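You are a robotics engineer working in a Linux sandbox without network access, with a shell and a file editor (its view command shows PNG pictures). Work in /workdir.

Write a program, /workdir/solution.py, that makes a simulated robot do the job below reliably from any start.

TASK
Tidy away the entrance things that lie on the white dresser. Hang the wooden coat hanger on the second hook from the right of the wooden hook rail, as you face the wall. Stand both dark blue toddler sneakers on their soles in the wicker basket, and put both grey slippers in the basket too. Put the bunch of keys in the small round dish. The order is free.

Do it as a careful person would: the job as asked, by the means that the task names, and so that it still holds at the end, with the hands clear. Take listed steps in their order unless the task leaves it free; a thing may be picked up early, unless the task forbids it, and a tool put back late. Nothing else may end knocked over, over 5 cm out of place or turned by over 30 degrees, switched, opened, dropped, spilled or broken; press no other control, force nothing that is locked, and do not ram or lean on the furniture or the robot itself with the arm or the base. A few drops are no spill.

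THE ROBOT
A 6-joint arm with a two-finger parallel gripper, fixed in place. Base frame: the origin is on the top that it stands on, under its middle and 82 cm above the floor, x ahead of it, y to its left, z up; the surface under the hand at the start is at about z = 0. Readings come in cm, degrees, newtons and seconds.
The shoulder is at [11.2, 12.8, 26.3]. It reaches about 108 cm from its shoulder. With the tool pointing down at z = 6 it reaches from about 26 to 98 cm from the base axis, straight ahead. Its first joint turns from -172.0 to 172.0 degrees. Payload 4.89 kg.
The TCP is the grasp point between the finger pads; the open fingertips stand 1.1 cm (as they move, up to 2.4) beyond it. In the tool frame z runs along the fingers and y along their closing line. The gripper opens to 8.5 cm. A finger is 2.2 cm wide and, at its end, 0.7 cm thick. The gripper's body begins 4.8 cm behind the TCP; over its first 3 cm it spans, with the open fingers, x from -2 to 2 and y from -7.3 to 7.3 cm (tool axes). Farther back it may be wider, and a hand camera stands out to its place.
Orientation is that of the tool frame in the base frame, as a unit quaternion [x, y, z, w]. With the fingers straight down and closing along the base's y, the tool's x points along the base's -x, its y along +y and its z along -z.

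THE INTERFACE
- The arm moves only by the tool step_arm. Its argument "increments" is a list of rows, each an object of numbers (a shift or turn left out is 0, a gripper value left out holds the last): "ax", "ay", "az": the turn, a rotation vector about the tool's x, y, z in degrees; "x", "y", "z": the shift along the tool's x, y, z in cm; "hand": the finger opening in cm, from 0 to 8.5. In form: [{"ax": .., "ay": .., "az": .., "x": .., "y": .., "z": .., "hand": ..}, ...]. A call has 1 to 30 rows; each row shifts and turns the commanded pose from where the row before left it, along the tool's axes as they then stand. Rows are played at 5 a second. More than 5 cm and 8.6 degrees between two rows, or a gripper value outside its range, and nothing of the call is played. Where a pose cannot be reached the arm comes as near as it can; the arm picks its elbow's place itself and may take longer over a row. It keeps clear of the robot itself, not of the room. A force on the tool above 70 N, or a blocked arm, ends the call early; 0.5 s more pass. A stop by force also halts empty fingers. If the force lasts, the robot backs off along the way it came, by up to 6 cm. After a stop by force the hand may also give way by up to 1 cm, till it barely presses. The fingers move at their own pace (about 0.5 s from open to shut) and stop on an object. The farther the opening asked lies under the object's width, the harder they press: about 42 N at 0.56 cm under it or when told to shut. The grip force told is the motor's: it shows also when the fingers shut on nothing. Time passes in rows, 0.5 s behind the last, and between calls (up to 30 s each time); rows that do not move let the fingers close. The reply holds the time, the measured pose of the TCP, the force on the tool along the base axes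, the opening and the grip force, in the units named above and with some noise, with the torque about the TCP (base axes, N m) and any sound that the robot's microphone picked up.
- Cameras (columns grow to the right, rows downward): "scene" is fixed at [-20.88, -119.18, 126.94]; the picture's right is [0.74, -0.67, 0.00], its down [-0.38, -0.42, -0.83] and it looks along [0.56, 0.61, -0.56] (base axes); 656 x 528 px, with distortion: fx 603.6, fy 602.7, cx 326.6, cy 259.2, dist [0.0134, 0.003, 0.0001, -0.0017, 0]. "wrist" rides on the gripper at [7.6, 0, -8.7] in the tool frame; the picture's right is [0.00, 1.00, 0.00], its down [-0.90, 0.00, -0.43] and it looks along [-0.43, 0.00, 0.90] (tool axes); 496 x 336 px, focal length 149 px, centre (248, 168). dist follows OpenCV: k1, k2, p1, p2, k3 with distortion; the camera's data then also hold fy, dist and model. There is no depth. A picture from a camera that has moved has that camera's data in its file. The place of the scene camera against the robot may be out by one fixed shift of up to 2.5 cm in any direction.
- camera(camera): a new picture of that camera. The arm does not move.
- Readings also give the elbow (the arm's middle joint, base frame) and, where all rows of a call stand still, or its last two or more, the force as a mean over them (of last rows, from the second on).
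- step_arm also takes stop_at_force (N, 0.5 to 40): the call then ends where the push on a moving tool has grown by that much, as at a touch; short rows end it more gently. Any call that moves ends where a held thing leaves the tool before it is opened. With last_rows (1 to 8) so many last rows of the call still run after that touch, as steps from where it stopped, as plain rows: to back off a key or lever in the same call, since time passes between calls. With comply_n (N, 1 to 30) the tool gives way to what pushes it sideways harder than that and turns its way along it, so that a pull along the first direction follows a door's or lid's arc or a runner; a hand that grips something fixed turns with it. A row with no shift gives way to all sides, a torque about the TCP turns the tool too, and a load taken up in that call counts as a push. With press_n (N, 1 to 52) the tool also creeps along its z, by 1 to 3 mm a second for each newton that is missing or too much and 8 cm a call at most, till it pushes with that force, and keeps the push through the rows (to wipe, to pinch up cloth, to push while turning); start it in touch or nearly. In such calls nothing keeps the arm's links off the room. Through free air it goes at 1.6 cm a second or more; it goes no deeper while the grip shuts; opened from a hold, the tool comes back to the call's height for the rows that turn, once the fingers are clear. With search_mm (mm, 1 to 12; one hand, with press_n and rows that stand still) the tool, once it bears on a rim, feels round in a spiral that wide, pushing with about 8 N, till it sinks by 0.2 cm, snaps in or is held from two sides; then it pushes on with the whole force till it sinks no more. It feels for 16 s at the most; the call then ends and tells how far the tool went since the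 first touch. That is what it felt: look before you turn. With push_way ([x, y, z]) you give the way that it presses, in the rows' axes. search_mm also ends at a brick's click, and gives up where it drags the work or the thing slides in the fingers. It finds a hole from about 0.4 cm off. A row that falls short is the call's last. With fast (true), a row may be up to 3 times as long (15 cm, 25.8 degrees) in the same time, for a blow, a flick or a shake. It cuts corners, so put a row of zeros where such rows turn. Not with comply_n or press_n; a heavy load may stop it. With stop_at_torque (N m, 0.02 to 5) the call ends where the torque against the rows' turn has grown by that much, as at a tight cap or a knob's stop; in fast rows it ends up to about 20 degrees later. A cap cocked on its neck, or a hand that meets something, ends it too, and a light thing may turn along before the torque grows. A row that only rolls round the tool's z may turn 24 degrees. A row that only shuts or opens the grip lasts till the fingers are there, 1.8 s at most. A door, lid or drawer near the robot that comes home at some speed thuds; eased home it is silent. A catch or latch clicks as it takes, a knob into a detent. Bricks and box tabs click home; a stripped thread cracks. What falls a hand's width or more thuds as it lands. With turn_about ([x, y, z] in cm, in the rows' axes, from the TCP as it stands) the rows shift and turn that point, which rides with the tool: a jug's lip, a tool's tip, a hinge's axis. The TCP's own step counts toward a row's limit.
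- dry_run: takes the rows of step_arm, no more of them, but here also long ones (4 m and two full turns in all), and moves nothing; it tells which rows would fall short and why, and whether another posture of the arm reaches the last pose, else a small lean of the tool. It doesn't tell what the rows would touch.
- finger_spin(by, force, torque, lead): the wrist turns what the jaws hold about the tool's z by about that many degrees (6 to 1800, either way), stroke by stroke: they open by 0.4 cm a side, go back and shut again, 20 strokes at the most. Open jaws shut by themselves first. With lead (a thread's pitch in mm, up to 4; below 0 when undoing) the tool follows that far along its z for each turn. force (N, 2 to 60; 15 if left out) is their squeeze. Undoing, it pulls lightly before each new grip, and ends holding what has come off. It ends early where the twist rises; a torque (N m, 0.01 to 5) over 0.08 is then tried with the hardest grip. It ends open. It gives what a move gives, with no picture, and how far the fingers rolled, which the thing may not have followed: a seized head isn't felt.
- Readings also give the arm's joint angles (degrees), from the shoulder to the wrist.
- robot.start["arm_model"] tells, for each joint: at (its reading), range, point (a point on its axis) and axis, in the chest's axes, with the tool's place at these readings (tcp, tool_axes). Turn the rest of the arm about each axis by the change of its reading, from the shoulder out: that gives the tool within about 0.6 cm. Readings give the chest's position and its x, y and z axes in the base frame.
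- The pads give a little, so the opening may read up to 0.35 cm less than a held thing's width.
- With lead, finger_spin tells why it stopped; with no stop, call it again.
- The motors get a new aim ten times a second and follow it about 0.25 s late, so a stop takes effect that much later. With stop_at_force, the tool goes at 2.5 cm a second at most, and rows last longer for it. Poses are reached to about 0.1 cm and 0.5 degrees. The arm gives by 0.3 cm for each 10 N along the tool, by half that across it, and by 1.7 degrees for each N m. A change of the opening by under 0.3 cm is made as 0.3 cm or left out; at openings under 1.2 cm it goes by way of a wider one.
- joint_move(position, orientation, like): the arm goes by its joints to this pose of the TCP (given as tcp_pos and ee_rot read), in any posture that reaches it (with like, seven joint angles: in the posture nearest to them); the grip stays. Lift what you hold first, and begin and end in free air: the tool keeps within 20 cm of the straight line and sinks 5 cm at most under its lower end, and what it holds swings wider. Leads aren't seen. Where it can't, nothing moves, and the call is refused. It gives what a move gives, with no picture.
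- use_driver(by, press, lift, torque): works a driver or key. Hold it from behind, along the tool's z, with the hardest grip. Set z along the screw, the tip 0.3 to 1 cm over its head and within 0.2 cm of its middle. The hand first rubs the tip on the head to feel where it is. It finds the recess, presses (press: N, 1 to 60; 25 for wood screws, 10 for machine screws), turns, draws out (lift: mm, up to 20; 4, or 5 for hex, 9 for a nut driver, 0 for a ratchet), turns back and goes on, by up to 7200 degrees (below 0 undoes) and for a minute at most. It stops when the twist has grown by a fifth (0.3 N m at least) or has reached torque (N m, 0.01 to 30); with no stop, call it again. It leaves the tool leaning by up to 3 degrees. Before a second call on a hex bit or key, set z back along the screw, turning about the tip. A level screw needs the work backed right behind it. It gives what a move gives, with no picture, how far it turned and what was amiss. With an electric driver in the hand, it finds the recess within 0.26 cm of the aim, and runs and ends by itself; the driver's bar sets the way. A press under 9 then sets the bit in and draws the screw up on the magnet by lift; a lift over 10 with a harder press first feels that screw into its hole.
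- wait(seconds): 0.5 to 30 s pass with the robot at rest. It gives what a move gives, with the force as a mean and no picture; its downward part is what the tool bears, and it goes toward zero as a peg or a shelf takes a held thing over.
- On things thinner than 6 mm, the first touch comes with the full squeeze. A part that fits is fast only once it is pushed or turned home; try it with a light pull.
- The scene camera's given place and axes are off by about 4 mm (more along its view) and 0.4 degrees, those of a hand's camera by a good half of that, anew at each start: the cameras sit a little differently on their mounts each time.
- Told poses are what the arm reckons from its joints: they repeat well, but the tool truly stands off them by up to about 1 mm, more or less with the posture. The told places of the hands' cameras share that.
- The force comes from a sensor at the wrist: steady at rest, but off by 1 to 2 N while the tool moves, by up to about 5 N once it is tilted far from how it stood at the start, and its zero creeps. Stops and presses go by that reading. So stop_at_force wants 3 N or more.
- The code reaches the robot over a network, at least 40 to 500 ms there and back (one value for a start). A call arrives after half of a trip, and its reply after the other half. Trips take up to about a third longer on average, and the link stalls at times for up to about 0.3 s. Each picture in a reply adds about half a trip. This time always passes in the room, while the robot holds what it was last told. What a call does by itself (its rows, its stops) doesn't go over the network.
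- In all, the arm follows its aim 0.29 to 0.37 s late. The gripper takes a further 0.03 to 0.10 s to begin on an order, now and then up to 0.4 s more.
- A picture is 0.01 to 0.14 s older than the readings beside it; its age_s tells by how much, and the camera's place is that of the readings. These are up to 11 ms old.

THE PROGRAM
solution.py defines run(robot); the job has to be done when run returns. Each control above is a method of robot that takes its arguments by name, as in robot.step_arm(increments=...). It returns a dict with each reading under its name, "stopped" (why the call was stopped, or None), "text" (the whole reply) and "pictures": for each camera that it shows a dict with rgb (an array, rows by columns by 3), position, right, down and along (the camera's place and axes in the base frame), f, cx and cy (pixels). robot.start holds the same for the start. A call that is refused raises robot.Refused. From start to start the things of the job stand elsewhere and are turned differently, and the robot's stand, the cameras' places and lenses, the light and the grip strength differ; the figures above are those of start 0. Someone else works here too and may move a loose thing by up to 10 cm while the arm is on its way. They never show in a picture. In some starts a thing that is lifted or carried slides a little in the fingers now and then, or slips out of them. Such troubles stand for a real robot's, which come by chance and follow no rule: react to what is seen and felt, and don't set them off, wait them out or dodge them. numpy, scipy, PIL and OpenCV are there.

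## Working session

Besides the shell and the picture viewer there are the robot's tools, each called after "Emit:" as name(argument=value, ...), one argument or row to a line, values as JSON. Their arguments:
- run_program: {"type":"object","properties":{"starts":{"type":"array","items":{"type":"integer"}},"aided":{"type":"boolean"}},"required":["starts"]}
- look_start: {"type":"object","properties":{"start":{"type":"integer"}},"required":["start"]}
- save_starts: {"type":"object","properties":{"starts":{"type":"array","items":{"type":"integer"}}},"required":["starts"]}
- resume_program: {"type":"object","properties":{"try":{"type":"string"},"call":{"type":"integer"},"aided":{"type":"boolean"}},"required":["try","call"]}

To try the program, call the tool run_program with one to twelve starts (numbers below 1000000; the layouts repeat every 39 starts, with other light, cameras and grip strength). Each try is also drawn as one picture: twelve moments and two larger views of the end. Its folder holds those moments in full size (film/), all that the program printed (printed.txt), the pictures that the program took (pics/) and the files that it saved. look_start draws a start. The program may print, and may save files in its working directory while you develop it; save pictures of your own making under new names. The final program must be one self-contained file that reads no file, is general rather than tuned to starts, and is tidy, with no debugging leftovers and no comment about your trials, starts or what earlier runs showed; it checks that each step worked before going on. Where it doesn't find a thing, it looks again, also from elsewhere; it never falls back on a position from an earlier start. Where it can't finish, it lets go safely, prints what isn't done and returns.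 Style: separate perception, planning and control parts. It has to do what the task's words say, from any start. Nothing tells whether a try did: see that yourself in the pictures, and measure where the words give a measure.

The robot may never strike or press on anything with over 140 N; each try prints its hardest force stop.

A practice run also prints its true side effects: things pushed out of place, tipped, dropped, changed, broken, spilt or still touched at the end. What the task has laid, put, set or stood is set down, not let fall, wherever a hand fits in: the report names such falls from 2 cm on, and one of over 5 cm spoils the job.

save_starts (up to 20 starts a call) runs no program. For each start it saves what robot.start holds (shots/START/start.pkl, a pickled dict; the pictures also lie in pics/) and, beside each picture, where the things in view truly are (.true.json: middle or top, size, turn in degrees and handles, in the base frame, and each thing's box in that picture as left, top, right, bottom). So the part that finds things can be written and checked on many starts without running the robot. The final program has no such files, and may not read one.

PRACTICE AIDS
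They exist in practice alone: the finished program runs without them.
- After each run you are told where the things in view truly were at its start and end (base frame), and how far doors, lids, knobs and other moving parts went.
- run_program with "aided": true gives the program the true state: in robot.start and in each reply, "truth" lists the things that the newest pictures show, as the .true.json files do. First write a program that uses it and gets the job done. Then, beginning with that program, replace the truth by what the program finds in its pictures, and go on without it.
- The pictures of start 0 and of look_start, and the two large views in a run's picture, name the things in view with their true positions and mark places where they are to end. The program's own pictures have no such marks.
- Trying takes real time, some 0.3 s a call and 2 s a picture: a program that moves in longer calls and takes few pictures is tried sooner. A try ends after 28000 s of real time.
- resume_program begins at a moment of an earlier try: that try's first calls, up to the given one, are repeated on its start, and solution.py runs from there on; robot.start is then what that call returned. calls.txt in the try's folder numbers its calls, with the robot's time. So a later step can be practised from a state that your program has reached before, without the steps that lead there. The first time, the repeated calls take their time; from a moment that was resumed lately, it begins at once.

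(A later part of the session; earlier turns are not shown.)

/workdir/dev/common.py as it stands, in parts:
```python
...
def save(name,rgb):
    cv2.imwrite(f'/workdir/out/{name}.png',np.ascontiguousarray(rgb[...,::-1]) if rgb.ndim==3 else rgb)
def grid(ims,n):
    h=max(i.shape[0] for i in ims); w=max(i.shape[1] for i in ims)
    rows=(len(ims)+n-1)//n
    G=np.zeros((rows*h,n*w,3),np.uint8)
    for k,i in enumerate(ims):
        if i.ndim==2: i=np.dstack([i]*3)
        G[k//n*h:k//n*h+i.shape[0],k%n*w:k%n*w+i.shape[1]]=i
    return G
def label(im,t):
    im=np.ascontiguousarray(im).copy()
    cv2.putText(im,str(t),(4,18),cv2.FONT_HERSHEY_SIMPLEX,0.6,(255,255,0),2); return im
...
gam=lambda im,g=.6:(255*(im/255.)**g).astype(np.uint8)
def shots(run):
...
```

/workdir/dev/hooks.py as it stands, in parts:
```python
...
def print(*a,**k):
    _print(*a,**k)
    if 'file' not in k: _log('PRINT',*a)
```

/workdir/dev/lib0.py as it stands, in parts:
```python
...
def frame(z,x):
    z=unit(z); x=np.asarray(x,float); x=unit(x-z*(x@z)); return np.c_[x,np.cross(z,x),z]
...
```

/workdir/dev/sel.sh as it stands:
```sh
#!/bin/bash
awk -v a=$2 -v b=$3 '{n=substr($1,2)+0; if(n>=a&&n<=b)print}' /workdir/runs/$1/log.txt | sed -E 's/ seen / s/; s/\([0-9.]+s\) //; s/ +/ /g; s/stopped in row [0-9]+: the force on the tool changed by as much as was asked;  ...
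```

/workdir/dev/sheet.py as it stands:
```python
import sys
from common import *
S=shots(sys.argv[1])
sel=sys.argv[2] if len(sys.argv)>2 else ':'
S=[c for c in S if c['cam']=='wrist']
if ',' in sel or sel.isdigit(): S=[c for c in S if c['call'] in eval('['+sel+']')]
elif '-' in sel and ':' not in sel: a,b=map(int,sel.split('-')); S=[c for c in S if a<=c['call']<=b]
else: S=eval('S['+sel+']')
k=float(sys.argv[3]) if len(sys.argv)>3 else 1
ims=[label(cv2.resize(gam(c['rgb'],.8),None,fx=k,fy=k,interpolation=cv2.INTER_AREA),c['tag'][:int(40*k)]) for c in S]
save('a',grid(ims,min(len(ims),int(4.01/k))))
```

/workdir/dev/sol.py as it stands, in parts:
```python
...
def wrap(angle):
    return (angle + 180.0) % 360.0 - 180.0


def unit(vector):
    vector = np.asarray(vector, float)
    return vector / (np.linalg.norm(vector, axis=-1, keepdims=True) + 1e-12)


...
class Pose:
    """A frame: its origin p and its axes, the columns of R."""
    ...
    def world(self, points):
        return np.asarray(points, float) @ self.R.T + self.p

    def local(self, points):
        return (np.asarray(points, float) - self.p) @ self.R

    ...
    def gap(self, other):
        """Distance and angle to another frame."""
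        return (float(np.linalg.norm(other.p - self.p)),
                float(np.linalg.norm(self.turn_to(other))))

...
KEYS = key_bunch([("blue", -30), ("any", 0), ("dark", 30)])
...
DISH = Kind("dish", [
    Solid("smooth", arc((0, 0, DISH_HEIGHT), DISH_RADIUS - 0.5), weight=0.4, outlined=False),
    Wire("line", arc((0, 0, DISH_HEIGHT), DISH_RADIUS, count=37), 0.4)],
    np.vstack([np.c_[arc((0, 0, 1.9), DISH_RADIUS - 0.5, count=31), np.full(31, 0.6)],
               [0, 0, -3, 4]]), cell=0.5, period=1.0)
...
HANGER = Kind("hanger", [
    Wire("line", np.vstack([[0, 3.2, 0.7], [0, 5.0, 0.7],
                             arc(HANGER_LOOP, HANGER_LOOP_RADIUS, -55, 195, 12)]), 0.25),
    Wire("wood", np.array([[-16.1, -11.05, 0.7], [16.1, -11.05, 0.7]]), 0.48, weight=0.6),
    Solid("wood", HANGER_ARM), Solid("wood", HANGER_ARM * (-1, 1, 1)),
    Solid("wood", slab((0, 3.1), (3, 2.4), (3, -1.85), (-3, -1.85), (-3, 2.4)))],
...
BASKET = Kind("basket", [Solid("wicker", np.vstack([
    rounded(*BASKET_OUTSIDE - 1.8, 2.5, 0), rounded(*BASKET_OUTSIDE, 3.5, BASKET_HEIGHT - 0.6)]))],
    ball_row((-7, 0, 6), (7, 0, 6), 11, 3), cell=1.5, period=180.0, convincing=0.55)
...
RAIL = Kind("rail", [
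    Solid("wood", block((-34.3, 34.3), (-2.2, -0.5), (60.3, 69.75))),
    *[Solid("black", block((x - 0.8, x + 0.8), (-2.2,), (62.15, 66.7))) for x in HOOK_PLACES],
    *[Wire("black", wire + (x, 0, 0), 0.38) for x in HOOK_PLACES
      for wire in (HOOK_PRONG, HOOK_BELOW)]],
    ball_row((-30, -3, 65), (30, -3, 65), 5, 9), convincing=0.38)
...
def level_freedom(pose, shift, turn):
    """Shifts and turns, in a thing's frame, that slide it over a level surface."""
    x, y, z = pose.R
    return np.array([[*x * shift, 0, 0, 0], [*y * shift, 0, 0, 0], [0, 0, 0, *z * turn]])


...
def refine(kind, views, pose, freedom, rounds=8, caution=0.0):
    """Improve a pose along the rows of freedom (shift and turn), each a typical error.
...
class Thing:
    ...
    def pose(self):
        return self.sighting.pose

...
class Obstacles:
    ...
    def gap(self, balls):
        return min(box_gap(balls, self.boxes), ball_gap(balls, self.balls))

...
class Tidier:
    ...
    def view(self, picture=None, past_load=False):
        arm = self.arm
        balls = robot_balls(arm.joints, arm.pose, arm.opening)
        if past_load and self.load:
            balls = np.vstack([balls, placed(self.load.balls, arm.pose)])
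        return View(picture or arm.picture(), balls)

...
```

View /workdir/out/a.png

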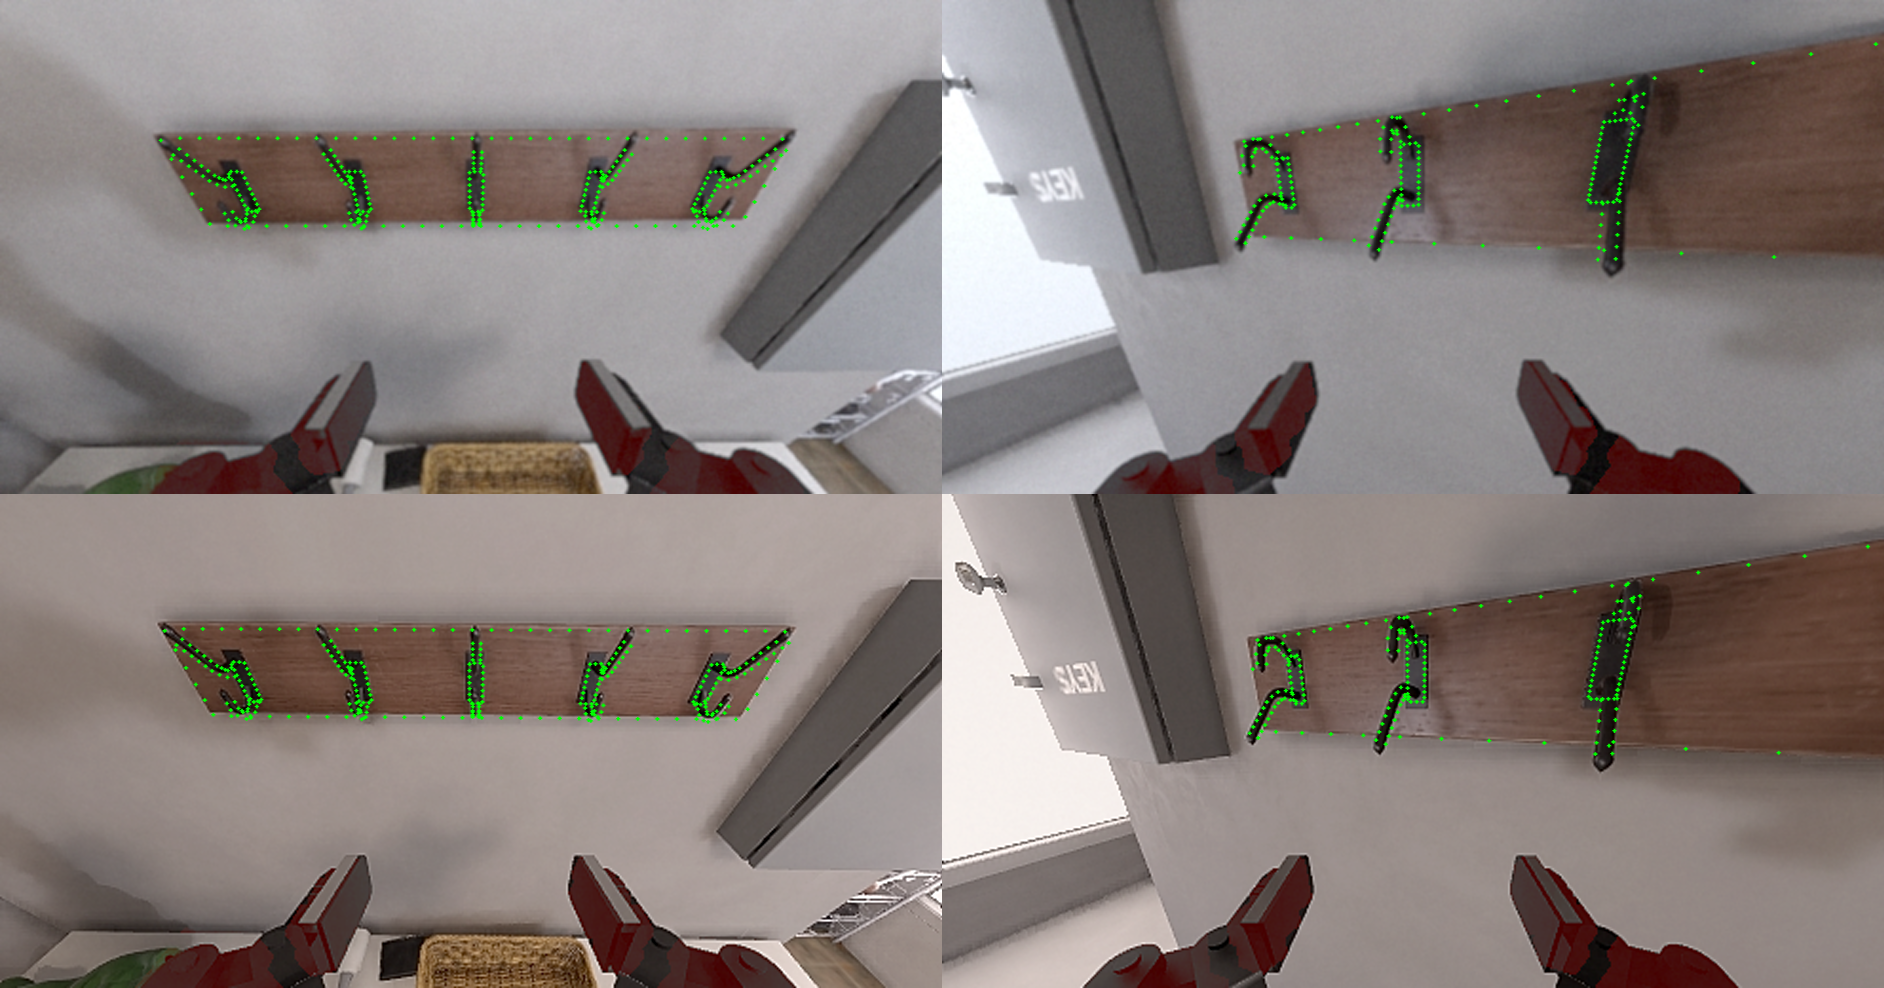

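```bash
cd /workdir/dev; cat > cal.py <<'EOF'
from sol import *
from scipy.optimize import least_squares
def landmarks(view,grey):
    points, looks = cv2.SIFT_create(600,contrastThreshold=0.015).detectAndCompute(grey, cv2.erode(view.free.astype(np.uint8),np.ones((9,9),np.uint8)))
    pixels=np.array([p.pt for p in points])-0.25
    return unit(np.c_[(pixels-view.centre)/view.focal,np.ones(len(pixels))]), looks
def misses(a,b,ra,rb):
    """angle (deg) by which the rays miss"""
    ra,rb=ra@a.R.T,rb@b.R.T; base=unit(b.p-a.p)
    na,nb=np.cross(ra,base),np.cross(rb,base)
    return np.degrees((na*rb).sum(1)/np.sqrt((na**2).sum(1)+(nb**2).sum(1)+1e-9))
def motion(x): return Pose(x[:3],Rotation.from_rotvec(x[3:],degrees=True).as_matrix())
def calibrate(views,greys,verbose=False):
    marks=[landmarks(v,g) for v,g in zip(views,greys)]; pairs=[]
    for i,j in itertools.combinations(range(len(views)),2):
        a,b=views[i].frame,views[j].frame
        if a.gap(b)[0]<3: continue
        m=[(x.queryIdx,x.trainIdx) for x,y in cv2.BFMatcher().knnMatch(marks[i][1],marks[j][1],2) if x.distance<0.72*y.distance]
        if len(m)<8: continue
        m=np.array(m); ra,rb=marks[i][0][m[:,0]],marks[j][0][m[:,1]]
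        ok=np.abs(misses(a,b,ra,rb))<1.5
        if ok.sum()>=8 and ok.mean()>0.4: pairs.append((a,b,ra[ok],rb[ok]))
        if verbose and ok.sum()>=8: print(i,j,len(m),ok.sum(),end='; ')
    def res(x):
        d=motion(x); return np.concatenate([misses(a@d,b@d,ra,rb)/0.1 for a,b,ra,rb in pairs]+[x/0.3])
    r=least_squares(res,np.zeros(6),loss='cauchy')
    sd=np.sqrt(np.diag(np.linalg.inv(r.jac.T@r.jac)))
    return r.x,sd,len(r.fun),np.median(np.abs(res(np.zeros(6))))*.1,np.median(np.abs(r.fun))*.1
if __name__=='__main__':
  import sys,time,glob
  from common import *
  for d in sorted(sum([glob.glob(f'/workdir/runs/{p}*') for p in sys.argv[1:]],[])):
    run=d.split('/')[-1]
    A=[c for c in shots(run) if c['cam']=='wrist']; S=[c for c in A if c['call']<=21 and 'reach' not in c['tag']]
    V=[view(c) for c in S]; t=time.time()
    x,sd,n,r0,r1=calibrate(V,[cv2.cvtColor(c['rgb'],cv2.COLOR_RGB2GRAY) for c in S],len(sys.argv)==2 and 'start' in sys.argv[1])
    print(run,x.round(2),sd.round(2),n,'%.2f>%.2f %.1fs'%(r0,r1,time.time()-t))
    R=[c for c in S if 'find_wall' in c['tag']]; w=tp(R[0]['T'],'fourth hook rail hook')
    T={}
    for c in S: T.update(c['T'])
    for k in (0,1):
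        if k:
            for v in V: v.frame=v.frame@motion(x)
        s=refine(RAIL,[view(c) for c in R],w@Pose((0.3,0.5,0)),level_freedom(w,0.8,0.8))
        o='   rail %.2f %s %.1f'%(s.score,w.local(s.pose.world((13.93,-5.5,0)))[:2].round(2)-(13.93,-5.5),wrap(s.pose.yaw-w.yaw))
        for n,K in (('key dish',DISH),('wooden hanger',HANGER),('bunch of keys',KEYS),('basket',BASKET)):
            p=tp(T,n); p.p[2]=0; s=refine(K,V[-6:],p,level_freedom(p,.4,2)); o+=' | %s %.2f %s'%(K.name,s.score,(s.pose.p-p.p)[:2].round(1))
        print(o)
EOF
python3 cal.py 017_start6; python3 cal.py 013 017 2>&1 | sed 's/  */ /g'
```

```text
0 1 86 74; 0 2 74 66; 0 5 30 14; 0 6 19 11; 1 2 53 42; 1 5 25 8; 2 9 25 15; 5 6 37 26; 5 7 25 20; 5 10 15 8; 6 7 55 49; 7 8 28 19; 8 9 31 20; 017_start6 [-0.19  0.15 -0.05 -0.46  0.03  0.29] [0.06 0.19 0.29 0.06 0.04 0.07] 370 0.10>0.08 1.0s
   rail 0.44 [-0.25 -0.11] -0.2 | dish 0.49 [0.4 0.4] | hanger 0.52 [0.4 0.6] | keys 0.44 [0.1 0.4] | basket 0.62 [-0.2  0. ]
   rail 0.53 [-0.13 -0.02] 0.2 | dish 0.49 [ 0.4 -0.1] | hanger 0.53 [ 0.1 -0.1] | keys 0.43 [ 0.2 -0.1] | basket 0.66 [-0.3 -0.3]
013_start1 [-0.05 -0.2 -0.05 -0.06 0.15 -0.28] [0.09 0.19 0.29 0.08 0.06 0.06] 385 0.10>0.09 0.7s
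 rail 0.54 [0.01 0.09] 0.1 | dish 0.51 [-0.1 -0.3] | hanger 0.56 [ 0.4 -0.5] | keys 0.51 [-0.1 -0.1] | basket 0.66 [-0.4 -0.1]
 rail 0.58 [0. 0.22] 0.1 | dish 0.52 [0.1 0. ] | hanger 0.57 [ 0.7 -0.5] | keys 0.54 [0.1 0. ] | basket 0.70 [-0.2 -0.1]
013_start2 [ 0.05 0.42 0.16 0.13 -0.08 0.15] [0.04 0.21 0.39 0.06 0.04 0.06] 366 0.12>0.11 0.8s
 rail 0.55 [ 0.25 -0.14] 0.5 | dish 0.51 [-0.1 0.2] | hanger 0.41 [0.6 0. ] | keys 0.47 [-0.1 0.1] | basket 0.55 [0.1 0.4]
 rail 0.56 [0.12 0.13] 0.3 | dish 0.50 [-0.1 -0.1] | hanger 0.40 [ 0.3 -0.2] | keys 0.47 [-0.1 -0.2] | basket 0.57 [0.3 0. ]
013_start3 [-0.01 0.24 0.14 -0.15 0.27 -0.07] [0.03 0.27 0.36 0.08 0.03 0.06] 295 0.17>0.08 0.7s
 rail 0.58 [0.26 0.06] -0.4 | dish 0.55 [ 0.3 -0.4] | hanger 0.52 [ 0.2 -0.2] | keys 0.66 [ 0.2 -0.2] | basket 0.63 [-0. -0.4]
 rail 0.45 [-0.27 1.51] 0.7 | dish 0.56 [0.4 0.1] | hanger 0.52 [0.2 0.3] | keys 0.68 [0.3 0.1] | basket 0.63 [-0. -0.]
013_start4 [ 0.12 -0. -0. -0.1 -0.01 0.13] [0.1 0.29 0.3 0.11 0.06 0.06] 240 0.09>0.06 0.8s
 rail 0.57 [ 0.1 -0.18] 0.0 | dish 0.52 [0.1 0.1] | hanger 0.56 [-0.2 0.5] | keys 0.44 [0.1 0.2] | basket 0.64 [-0.4 0.2]
 rail 0.57 [-0.07 -0.13] -0.0 | dish 0.52 [ 0.1 -0.1] | hanger 0.57 [-0.2 0.3] | keys 0.44 [0.1 0.1] | basket 0.67 [-0.3 -0. ]
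017_start10 [ 0.4 0.32 -0.06 0.04 0.01 -0.18] [0.05 0.26 0.21 0.12 0.06 0.11] 268 0.18>0.11 0.7s
 rail 0.45 [-0.11 0.51] 0.6 | dish 0.51 [0.3 0.2] | hanger 0.46 [0.6 0. ] | keys 0.49 [0.3 0.3] | basket 0.66 [-0.2 0.3]
 rail 0.52 [-0.04 0.38] 0.5 | dish 0.50 [ 0.3 -0.3] | hanger 0.46 [0. 0.3] | keys 0.51 [ 0.4 -0.1] | basket 0.62 [ 0. -0.1]
017_start5 [-0.09 0.06 0.02 0.04 -0.24 0.11] [0.01 0.16 0.28 0.07 0.03 0.06] 369 0.14>0.08 0.7s
 rail 0.55 [0.25 0.38] 0.4 | dish 0.53 [ 0.5 -0.3] | hanger 0.52 [ 0.3 -0. ] | keys 0.59 [ 0.4 -0.2] | basket 0.65 [ 0.2 -0.5]
 rail 0.58 [0.13 0.09] 0.3 | dish 0.56 [ 0.3 -0.2] | hanger 0.54 [ 0.1 -0. ] | keys 0.62 [ 0.2 -0.1] | basket 0.70 [ 0. -0.3]
017_start6 [-0.19 0.15 -0.05 -0.46 0.03 0.29] [0.06 0.19 0.29 0.06 0.04 0.07] 370 0.10>0.08 0.9s
 rail 0.44 [-0.25 -0.11] -0.2 | dish 0.49 [0.4 0.4] | hanger 0.52 [0.4 0.6] | keys 0.44 [0.1 0.4] | basket 0.62 [-0.2 0. ]
 rail 0.53 [-0.13 -0.02] 0.2 | dish 0.49 [ 0.4 -0.1] | hanger 0.53 [ 0.1 -0.1] | keys 0.43 [ 0.2 -0.1] | basket 0.66 [-0.3 -0.3]
017_start7 [-0.01 0.16 0.07 -0.23 0.13 -0.02] [0.02 0.19 0.31 0.07 0.05 0.09] 268 0.13>0.08 0.7s
 rail 0.47 [-0.14 0.17] -0.2 | dish 0.62 [ 0.2 -0.2] | hanger 0.59 [-0.1 -0.2] | keys 0.69 [ 0. -0.2] | basket 0.66 [-0.1 0.5]
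 rail 0.58 [0. 0.04] 0.1 | dish 0.63 [0.1 0.2] | hanger 0.60 [-0.2 0.2] | keys 0.69 [-0. 0.2] | basket 0.65 [-0.1 -0.2]
017_start8 [-0.2 -0.16 -0.06 -0.1 -0.03 0.05] [0.02 0.12 0.12 0.09 0.03 0.05] 413 0.12>0.10 0.9s
 rail 0.57 [-0.02 0.33] 0.1 | dish 0.51 [0.1 0. ] | hanger 0.43 [-1. 0.] | keys 0.53 [-0. 0.] | basket 0.63 [-0.2 0.7]
 rail 0.52 [-0.08 0.15] 0.1 | dish 0.51 [ 0.3 -0.1] | hanger 0.44 [-0.7 -0. ] | keys 0.52 [ 0.2 -0. ] | basket 0.62 [0. 0.6]
017_start9 [ 0.03 -0.05 0.05 0.01 0.07 0.05] [0.02 0.17 0.27 0.06 0.03 0.05] 355 0.07>0.05 0.8s
 rail 0.58 [-0.18 -0.25] 0.2 | dish 0.56 [-0.1 0. ] | hanger 0.65 [ 0.4 -0.3] | keys 0.60 [-0. 0.] | basket 0.69 [-0.4 -0. ]
 rail 0.58 [-0.13 -0.17] 0.1 | dish 0.56 [0. 0.] | hanger 0.64 [ 0.4 -0.3] | keys 0.60 [0.1 0. ] | basket 0.70 [-0.2 -0.2]
```

```bash
cd /workdir/dev; ./sel.sh 017_start10 18 76 . 'refine basket' 200 | cut -c1-185; python3 sheet.py 017_start10 10-56 0.8
```

```text
[20] search hanger 0.47 s1.0 at [106. -33.6 0. ] yaw -45 tilt 0 | err [ 0.8 -0.1 -0. ] 0 ttilt 0 bs<take_stock<survey<tidy
[20] search sneaker 0.55 s1.0 at [ 54.3 -18.7 0. ] yaw 164 tilt 0 | err [ 0.3 0.4 -0. ] 3 ttilt 0; 0.51@37,-30 bs<take_stock<survey<tidy
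[20] search sneaker 0.55 s1.0 at [ 54.3 -18.7 0. ] yaw 164 tilt 0 | err [ 0.3 0.4 -0. ] 3 ttilt 0; 0.51@37,-30 bs<take_stock<survey<tidy
[20] search slipper 0.64 s1.0 at [ 84.2 -43.7 0. ] yaw 155 tilt 0 | err [ 0.3 0.3 -0. ] -1 ttilt 0; 0.62@49,-45; 0.34@140,-54; 0.34@96,-61 bs<take_stock<survey<tidy
[20] search slipper 0.64 s1.0 at [ 84.2 -43.7 0. ] yaw 155 tilt 0 | err [ 0.3 0.3 -0. ] -1 ttilt 0; 0.62@49,-45; 0.34@140,-54; 0.34@96,-61 bs<take_stock<survey<tidy
[20] search dish 0.51 s1.0 at [ 64.1 -70.5 0. ] yaw -48 tilt 0 | err [ 0.3 0.2 -0. ] 0 ttilt None; 0.36@30,-35; 0.36@114,-33; 0.35@32,14 bs<take_stock<survey<tidy
[20] search keys 0.49 s1.0 at [ 75.9 -62. 0. ] yaw -94 tilt 0 | err [0.3 0.3 0. ] 1 ttilt 0; 0.29@35,-6; 0.26@101,-44; 0.26@98,-41 bs<take_stock<survey<tidy
[20] find_clutter 131 take_stock<survey<tidy
[20] plan_shoe_grasp [ 86.3 -44.6 2.9] q [-38 71 43 125 87 -13] tilt 12 open 7.2 reach_for<pick<stow_shoe
[22] refine slipper 0.61 s1.0 at [ 83.8 -44.1 0. ] yaw 158 tilt 0 | err [-0.1 -0.1 -0. ] 2 ttilt 0 bs<follow<reach_for<pick
[22] search slipper 0.61 s1.0 at [ 83.8 -44.1 0. ] yaw 157 tilt 0 | err [-0.1 -0.1 -0. ] 1 ttilt 0; 0.27@94,-55 bs<follow<reach_for<pick
[24] refine slipper 0.59 s1.0 at [ 83.8 -43.8 0. ] yaw 155 tilt 0 | err [-0.1 0.2 -0. ] -1 ttilt 0 confirm<reach_for<pick<stow_shoe
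[26] refine slipper 0.47 s1.0 at [ 84. -43.8 0. ] yaw 154 tilt 0 | err [ 0.1 0.2 -0. ] -2 ttilt 0 confirm<pick<stow_shoe
[29] refine slipper 0.53 s0.9 at [ 83.7 -44.2 15.3] yaw 154 tilt 1 | err [0.1 0.2 0.1] -1 ttilt 0 refine_held<see_load<pick<stow_shoe
[29] plan_shoe_drop [ 84.9 -17. 4.4] q [-23 53 84 160 86 -71] tilt 23 plan_shoe_in_basket<plan<stow_shoe
[31] refine slipper 0.46 s0.9 at [ 84.2 -19.4 16.6] yaw -134 tilt 21 | err [ 0.2 -0. 0.1] -0 ttilt 20 refine_held<see_load<stow_shoe
[31] plan_shoe_drop [ 84.3 -17.5 4.3] q [-24 53 83 155 84 -70] tilt 20 plan_shoe_in_basket<plan<stow_shoe
[34] STOP touch straight<move<set_down<stow_shoe [ 84.2 -17.6 3.8] [-0.3 -0.1 0. ] [-24 53 0 83 155 84 -70]
[38] refine slipper 0.57 s1.0 at [ 84.1 -19.7 1.1] yaw -133 tilt 17 | err [0.3 0.3 0.2] -1 ttilt 0 bs<follow<check_shoe
[38] search slipper 0.48 s1.0 at [ 84. -19.6 0. ] yaw -128 tilt 0 | err [ 0.7 0. -0.8] 4 ttilt 0 bs<follow<check_shoe
[38] search slipper 0.51 s1.0 at [ 83.7 -19.4 0.8] yaw -129 tilt 0 | err [ 0.4 0.2 -0. ] 3 ttilt 0 bs<follow<check_shoe
[38] refine slipper 0.59 s1.0 at [ 84.1 -19.8 1.1] yaw -133 tilt 16 | err [0.3 0.3 0.2] -1 ttilt 0 follow<check_shoe
[38] plan_shoe_grasp [ 47. -45.9 2.9] q [-61 40 105 144 90 109] tilt 0 open 7.2 reach_for<pick<stow_shoe
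[40] refine slipper 0.58 s1.0 at [ 49.6 -45.8 0. ] yaw 8 tilt 0 | err [ 0.6 0.1 -0.1] -1 ttilt 0 bs<follow<reach_for<pick
[40] search slipper 0.58 s1.0 at [ 49.6 -45.8 0. ] yaw 8 tilt 0 | err [ 0.6 0.1 -0.1] -1 ttilt 0; 0.29@42,-33 bs<follow<reach_for<pick
[42] refine slipper 0.55 s1.0 at [ 49.6 -45.8 0. ] yaw 8 tilt 0 | err [ 0.6 0.1 -0.1] -1 ttilt 0 confirm<reach_for<pick<stow_shoe
[43] STOP touch straight<move<pick<stow_shoe [ 47.3 -46.1 4.5] [ 0.4 -0.7 0.5] [-61 38 0 104 142 90 112]
[43] PRINT Trouble: the fingers did not get round the slipper.
[50] refine slipper 0.11 s1.0 at [ 47.8 -40.5 0. ] yaw -5 tilt 0 | err [ 6.5 1.1 -0.1] -17 ttilt 0 bs<follow<find<check_shoe
[50] search slipper 0.59 s1.0 at [ 41.7 -41.3 0. ] yaw 12 tilt 0 | err [ 0.4 0.3 -0.1] 0 ttilt 0; 0.28@39,-28 bs<follow<find<check_shoe
[50] plan_shoe_grasp [ 39.4 -41.8 2.9] q [-66 34 119 152 90 102] tilt 0 open 7.2 reach_for<pick<stow_shoe
[52] refine slipper 0.57 s1.0 at [ 41.8 -41.6 0. ] yaw 11 tilt 0 | err [ 0.5 0. -0.1] -1 ttilt 0 bs<follow<reach_for<pick
[52] search slipper 0.57 s1.0 at [ 41.8 -41.6 0. ] yaw 11 tilt 0 | err [ 0.5 0. -0.1] -1 ttilt 0; 0.36@43,-33 bs<follow<reach_for<pick
[54] refine slipper 0.56 s1.0 at [ 41.8 -41.6 0. ] yaw 10 tilt 0 | err [ 0.5 0. -0.1] -2 ttilt 0 confirm<reach_for<pick<stow_shoe
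[56] refine slipper 0.43 s1.0 at [ 41.9 -41.7 0. ] yaw 9 tilt 0 | err [ 0.6 -0.1 -0.1] -3 ttilt 0 confirm<pick<stow_shoe
[59] refine slipper 0.46 s0.9 at [ 41.7 -41.7 15.3] yaw 11 tilt 0 | err [ 0.5 0.1 -0.2] -1 ttilt 1 refine_held<see_load<pick<stow_shoe
[59] plan_shoe_drop [66.6 -6.2 4.8] q [-22 42 92 115 82 112] tilt 20 plan_shoe_in_basket<plan<stow_shoe
[61] refine slipper 0.45 s0.9 at [67.2 -3.8 16.6] yaw 47 tilt 20 | err [ 0.2 0.4 -0.2] 1 ttilt 19 refine_held<see_load<stow_shoe
[61] plan_shoe_drop [66.6 -6.1 4.8] q [-22 42 92 116 82 114] tilt 20 plan_shoe_in_basket<plan<stow_shoe
[64] STOP touch straight<move<set_down<stow_shoe [66.4 -6. 4.3] [ 0.2 -0.2 -0.4] [-22 42 0 93 117 82 114]
[68] search basket 0.32 s0.5 at [73.7 5. 0. ] yaw 95 tilt 0 | err [-2. 17. 0.] 140 ttilt None follow_basket<look_into_basket<check_shoe
[68] refine slipper 0.00 s1.0 at [67.2 -3.2 1.2] yaw 47 tilt 20 | err [-15.6 15.9 0.3] 179 ttilt 0 bs<follow<check_shoe
[68] search slipper 0.18 s1.0 at [56.8 -8. 2.5] yaw -9 tilt 96 | err [-26.2 13.8 -0.7] 123 ttilt 0 bs<follow<check_shoe
[68] search slipper 0.39 s1.0 at [ 80.5 -17.4 3.3] yaw 154 tilt 96 | err [-1.9 4.2 0.1] -74 ttilt 0 bs<follow<check_shoe
[70] refine slipper 0.14 s1.0 at [66.5 -6.3 1.2] yaw 37 tilt 20 | err [ 3.6 1.9 -20. ] 7 ttilt 13 bs<follow<find<check_shoe
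[70] search slipper 0.45 s1.0 at [69.3 -8.8 2.5] yaw 171 tilt 96 | err [-13.7 13. -0.7] -57 ttilt 0; 0.44@51,-23; 0.42@84,-20; 0.40@49,11 bs<follow<find<check_shoe
[70] search slipper 0.46 s1.0 at [67. -9. 3.3] yaw 18 tilt 96 | err [ 3. 1.8 -20.2] -12 ttilt 13; 0.41@84,-20; 0.21@69,-18 bs<follow<find<check_shoe
[70] refine slipper 0.48 s1.0 at [67. -9.1 3.3] yaw 18 tilt 99 | err [ 2.9 1.8 -20.3] -12 ttilt 13 follow<find<check_shoe
[70] plan_shoe_grasp [ 56.5 -19.4 4. ] q [-40 36 132 190 81 -22] tilt 24 open 7.2 reach_for<pick<stow_shoe
[72] refine sneaker 0.38 s1.0 at [ 54. -19.3 0. ] yaw 163 tilt 0 | err [ 0. -0.2 -0. ] 2 ttilt 0 bs<follow<reach_for<pick
[72] search sneaker 0.40 s0.3 at [ 37.6 -35.5 0. ] yaw 38 tilt 0 | err [ 0.4 -5.4 -0. ] -115 ttilt 0; 0.34@54,-19 bs<follow<reach_for<pick
[74] refine sneaker 0.38 s1.0 at [ 53.9 -19.2 0. ] yaw 166 tilt 0 | err [-0.1 -0.1 -0. ] 5 ttilt 0 bs<follow<find<reach_for
[74] search sneaker 0.38 s1.0 at [ 53.9 -19.2 0. ] yaw 166 tilt 0 | err [-0.1 -0.1 -0. ] 5 ttilt 0 bs<follow<find<reach_for
[76] refine sneaker 0.36 s1.0 at [ 53.9 -19.1 0. ] yaw 163 tilt 0 | err [-0.1 -0. -0. ] 2 ttilt 0 bs<follow<find<reach_for
[76] search sneaker 0.36 s1.0 at [ 53.9 -19.1 0. ] yaw 162 tilt 0 | err [-0.1 -0. -0. ] 1 ttilt 0 bs<follow<find<reach_for
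```

View /workdir/out/a.png

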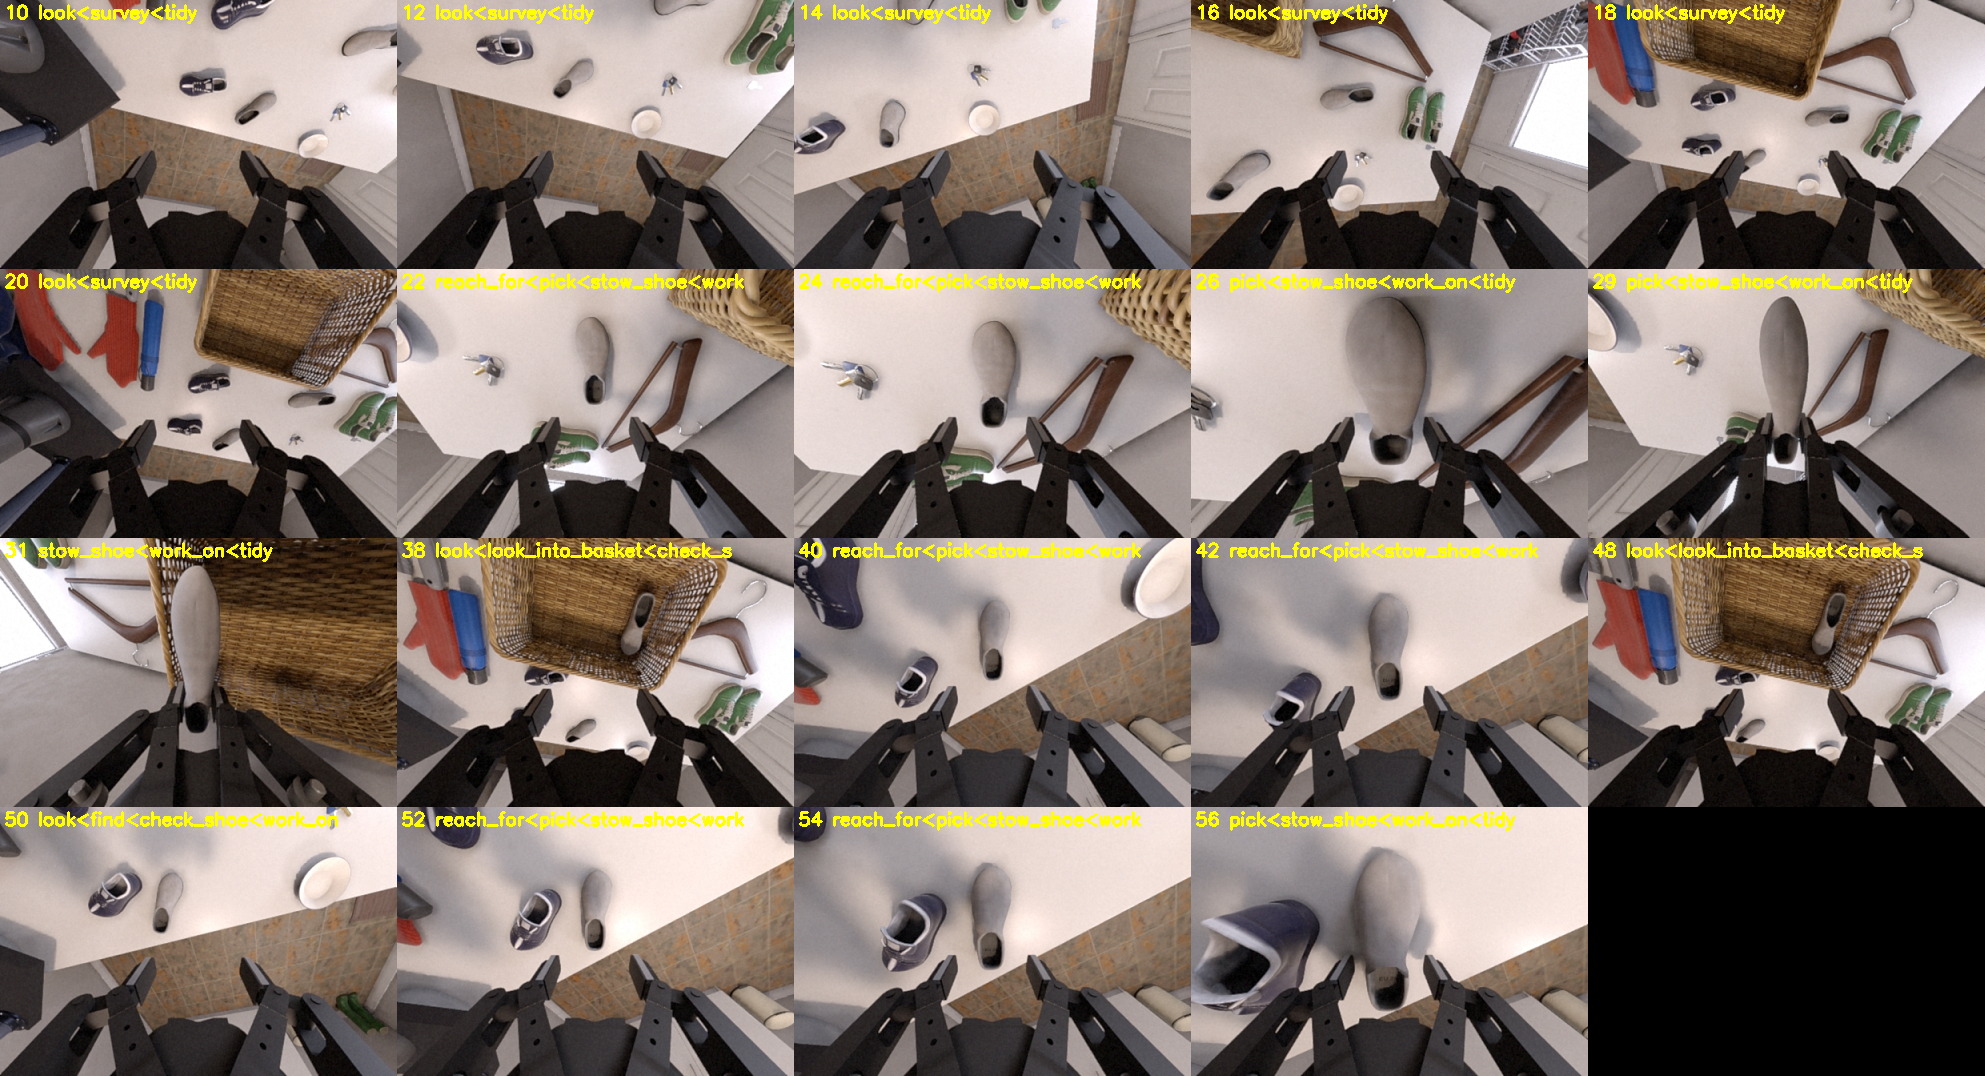

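```bash
cd /workdir/dev; python3 - <<'EOF'
from common import *
ims=[]
for run,calls in (('017_start10',(61,68,70,72,74,76)),('017_start6',(49,56,273))):
    for c in shots(run):
        if c['call'] in calls:
            ims.append(label(cv2.resize(gam(c['rgb'],.8),None,fx=1.3,fy=1.3),run[4:]+' %d w%.1f'%(c['call'],c['width'])))
save('a',grid(ims,3))
EOF
```

```text
(no output)
```

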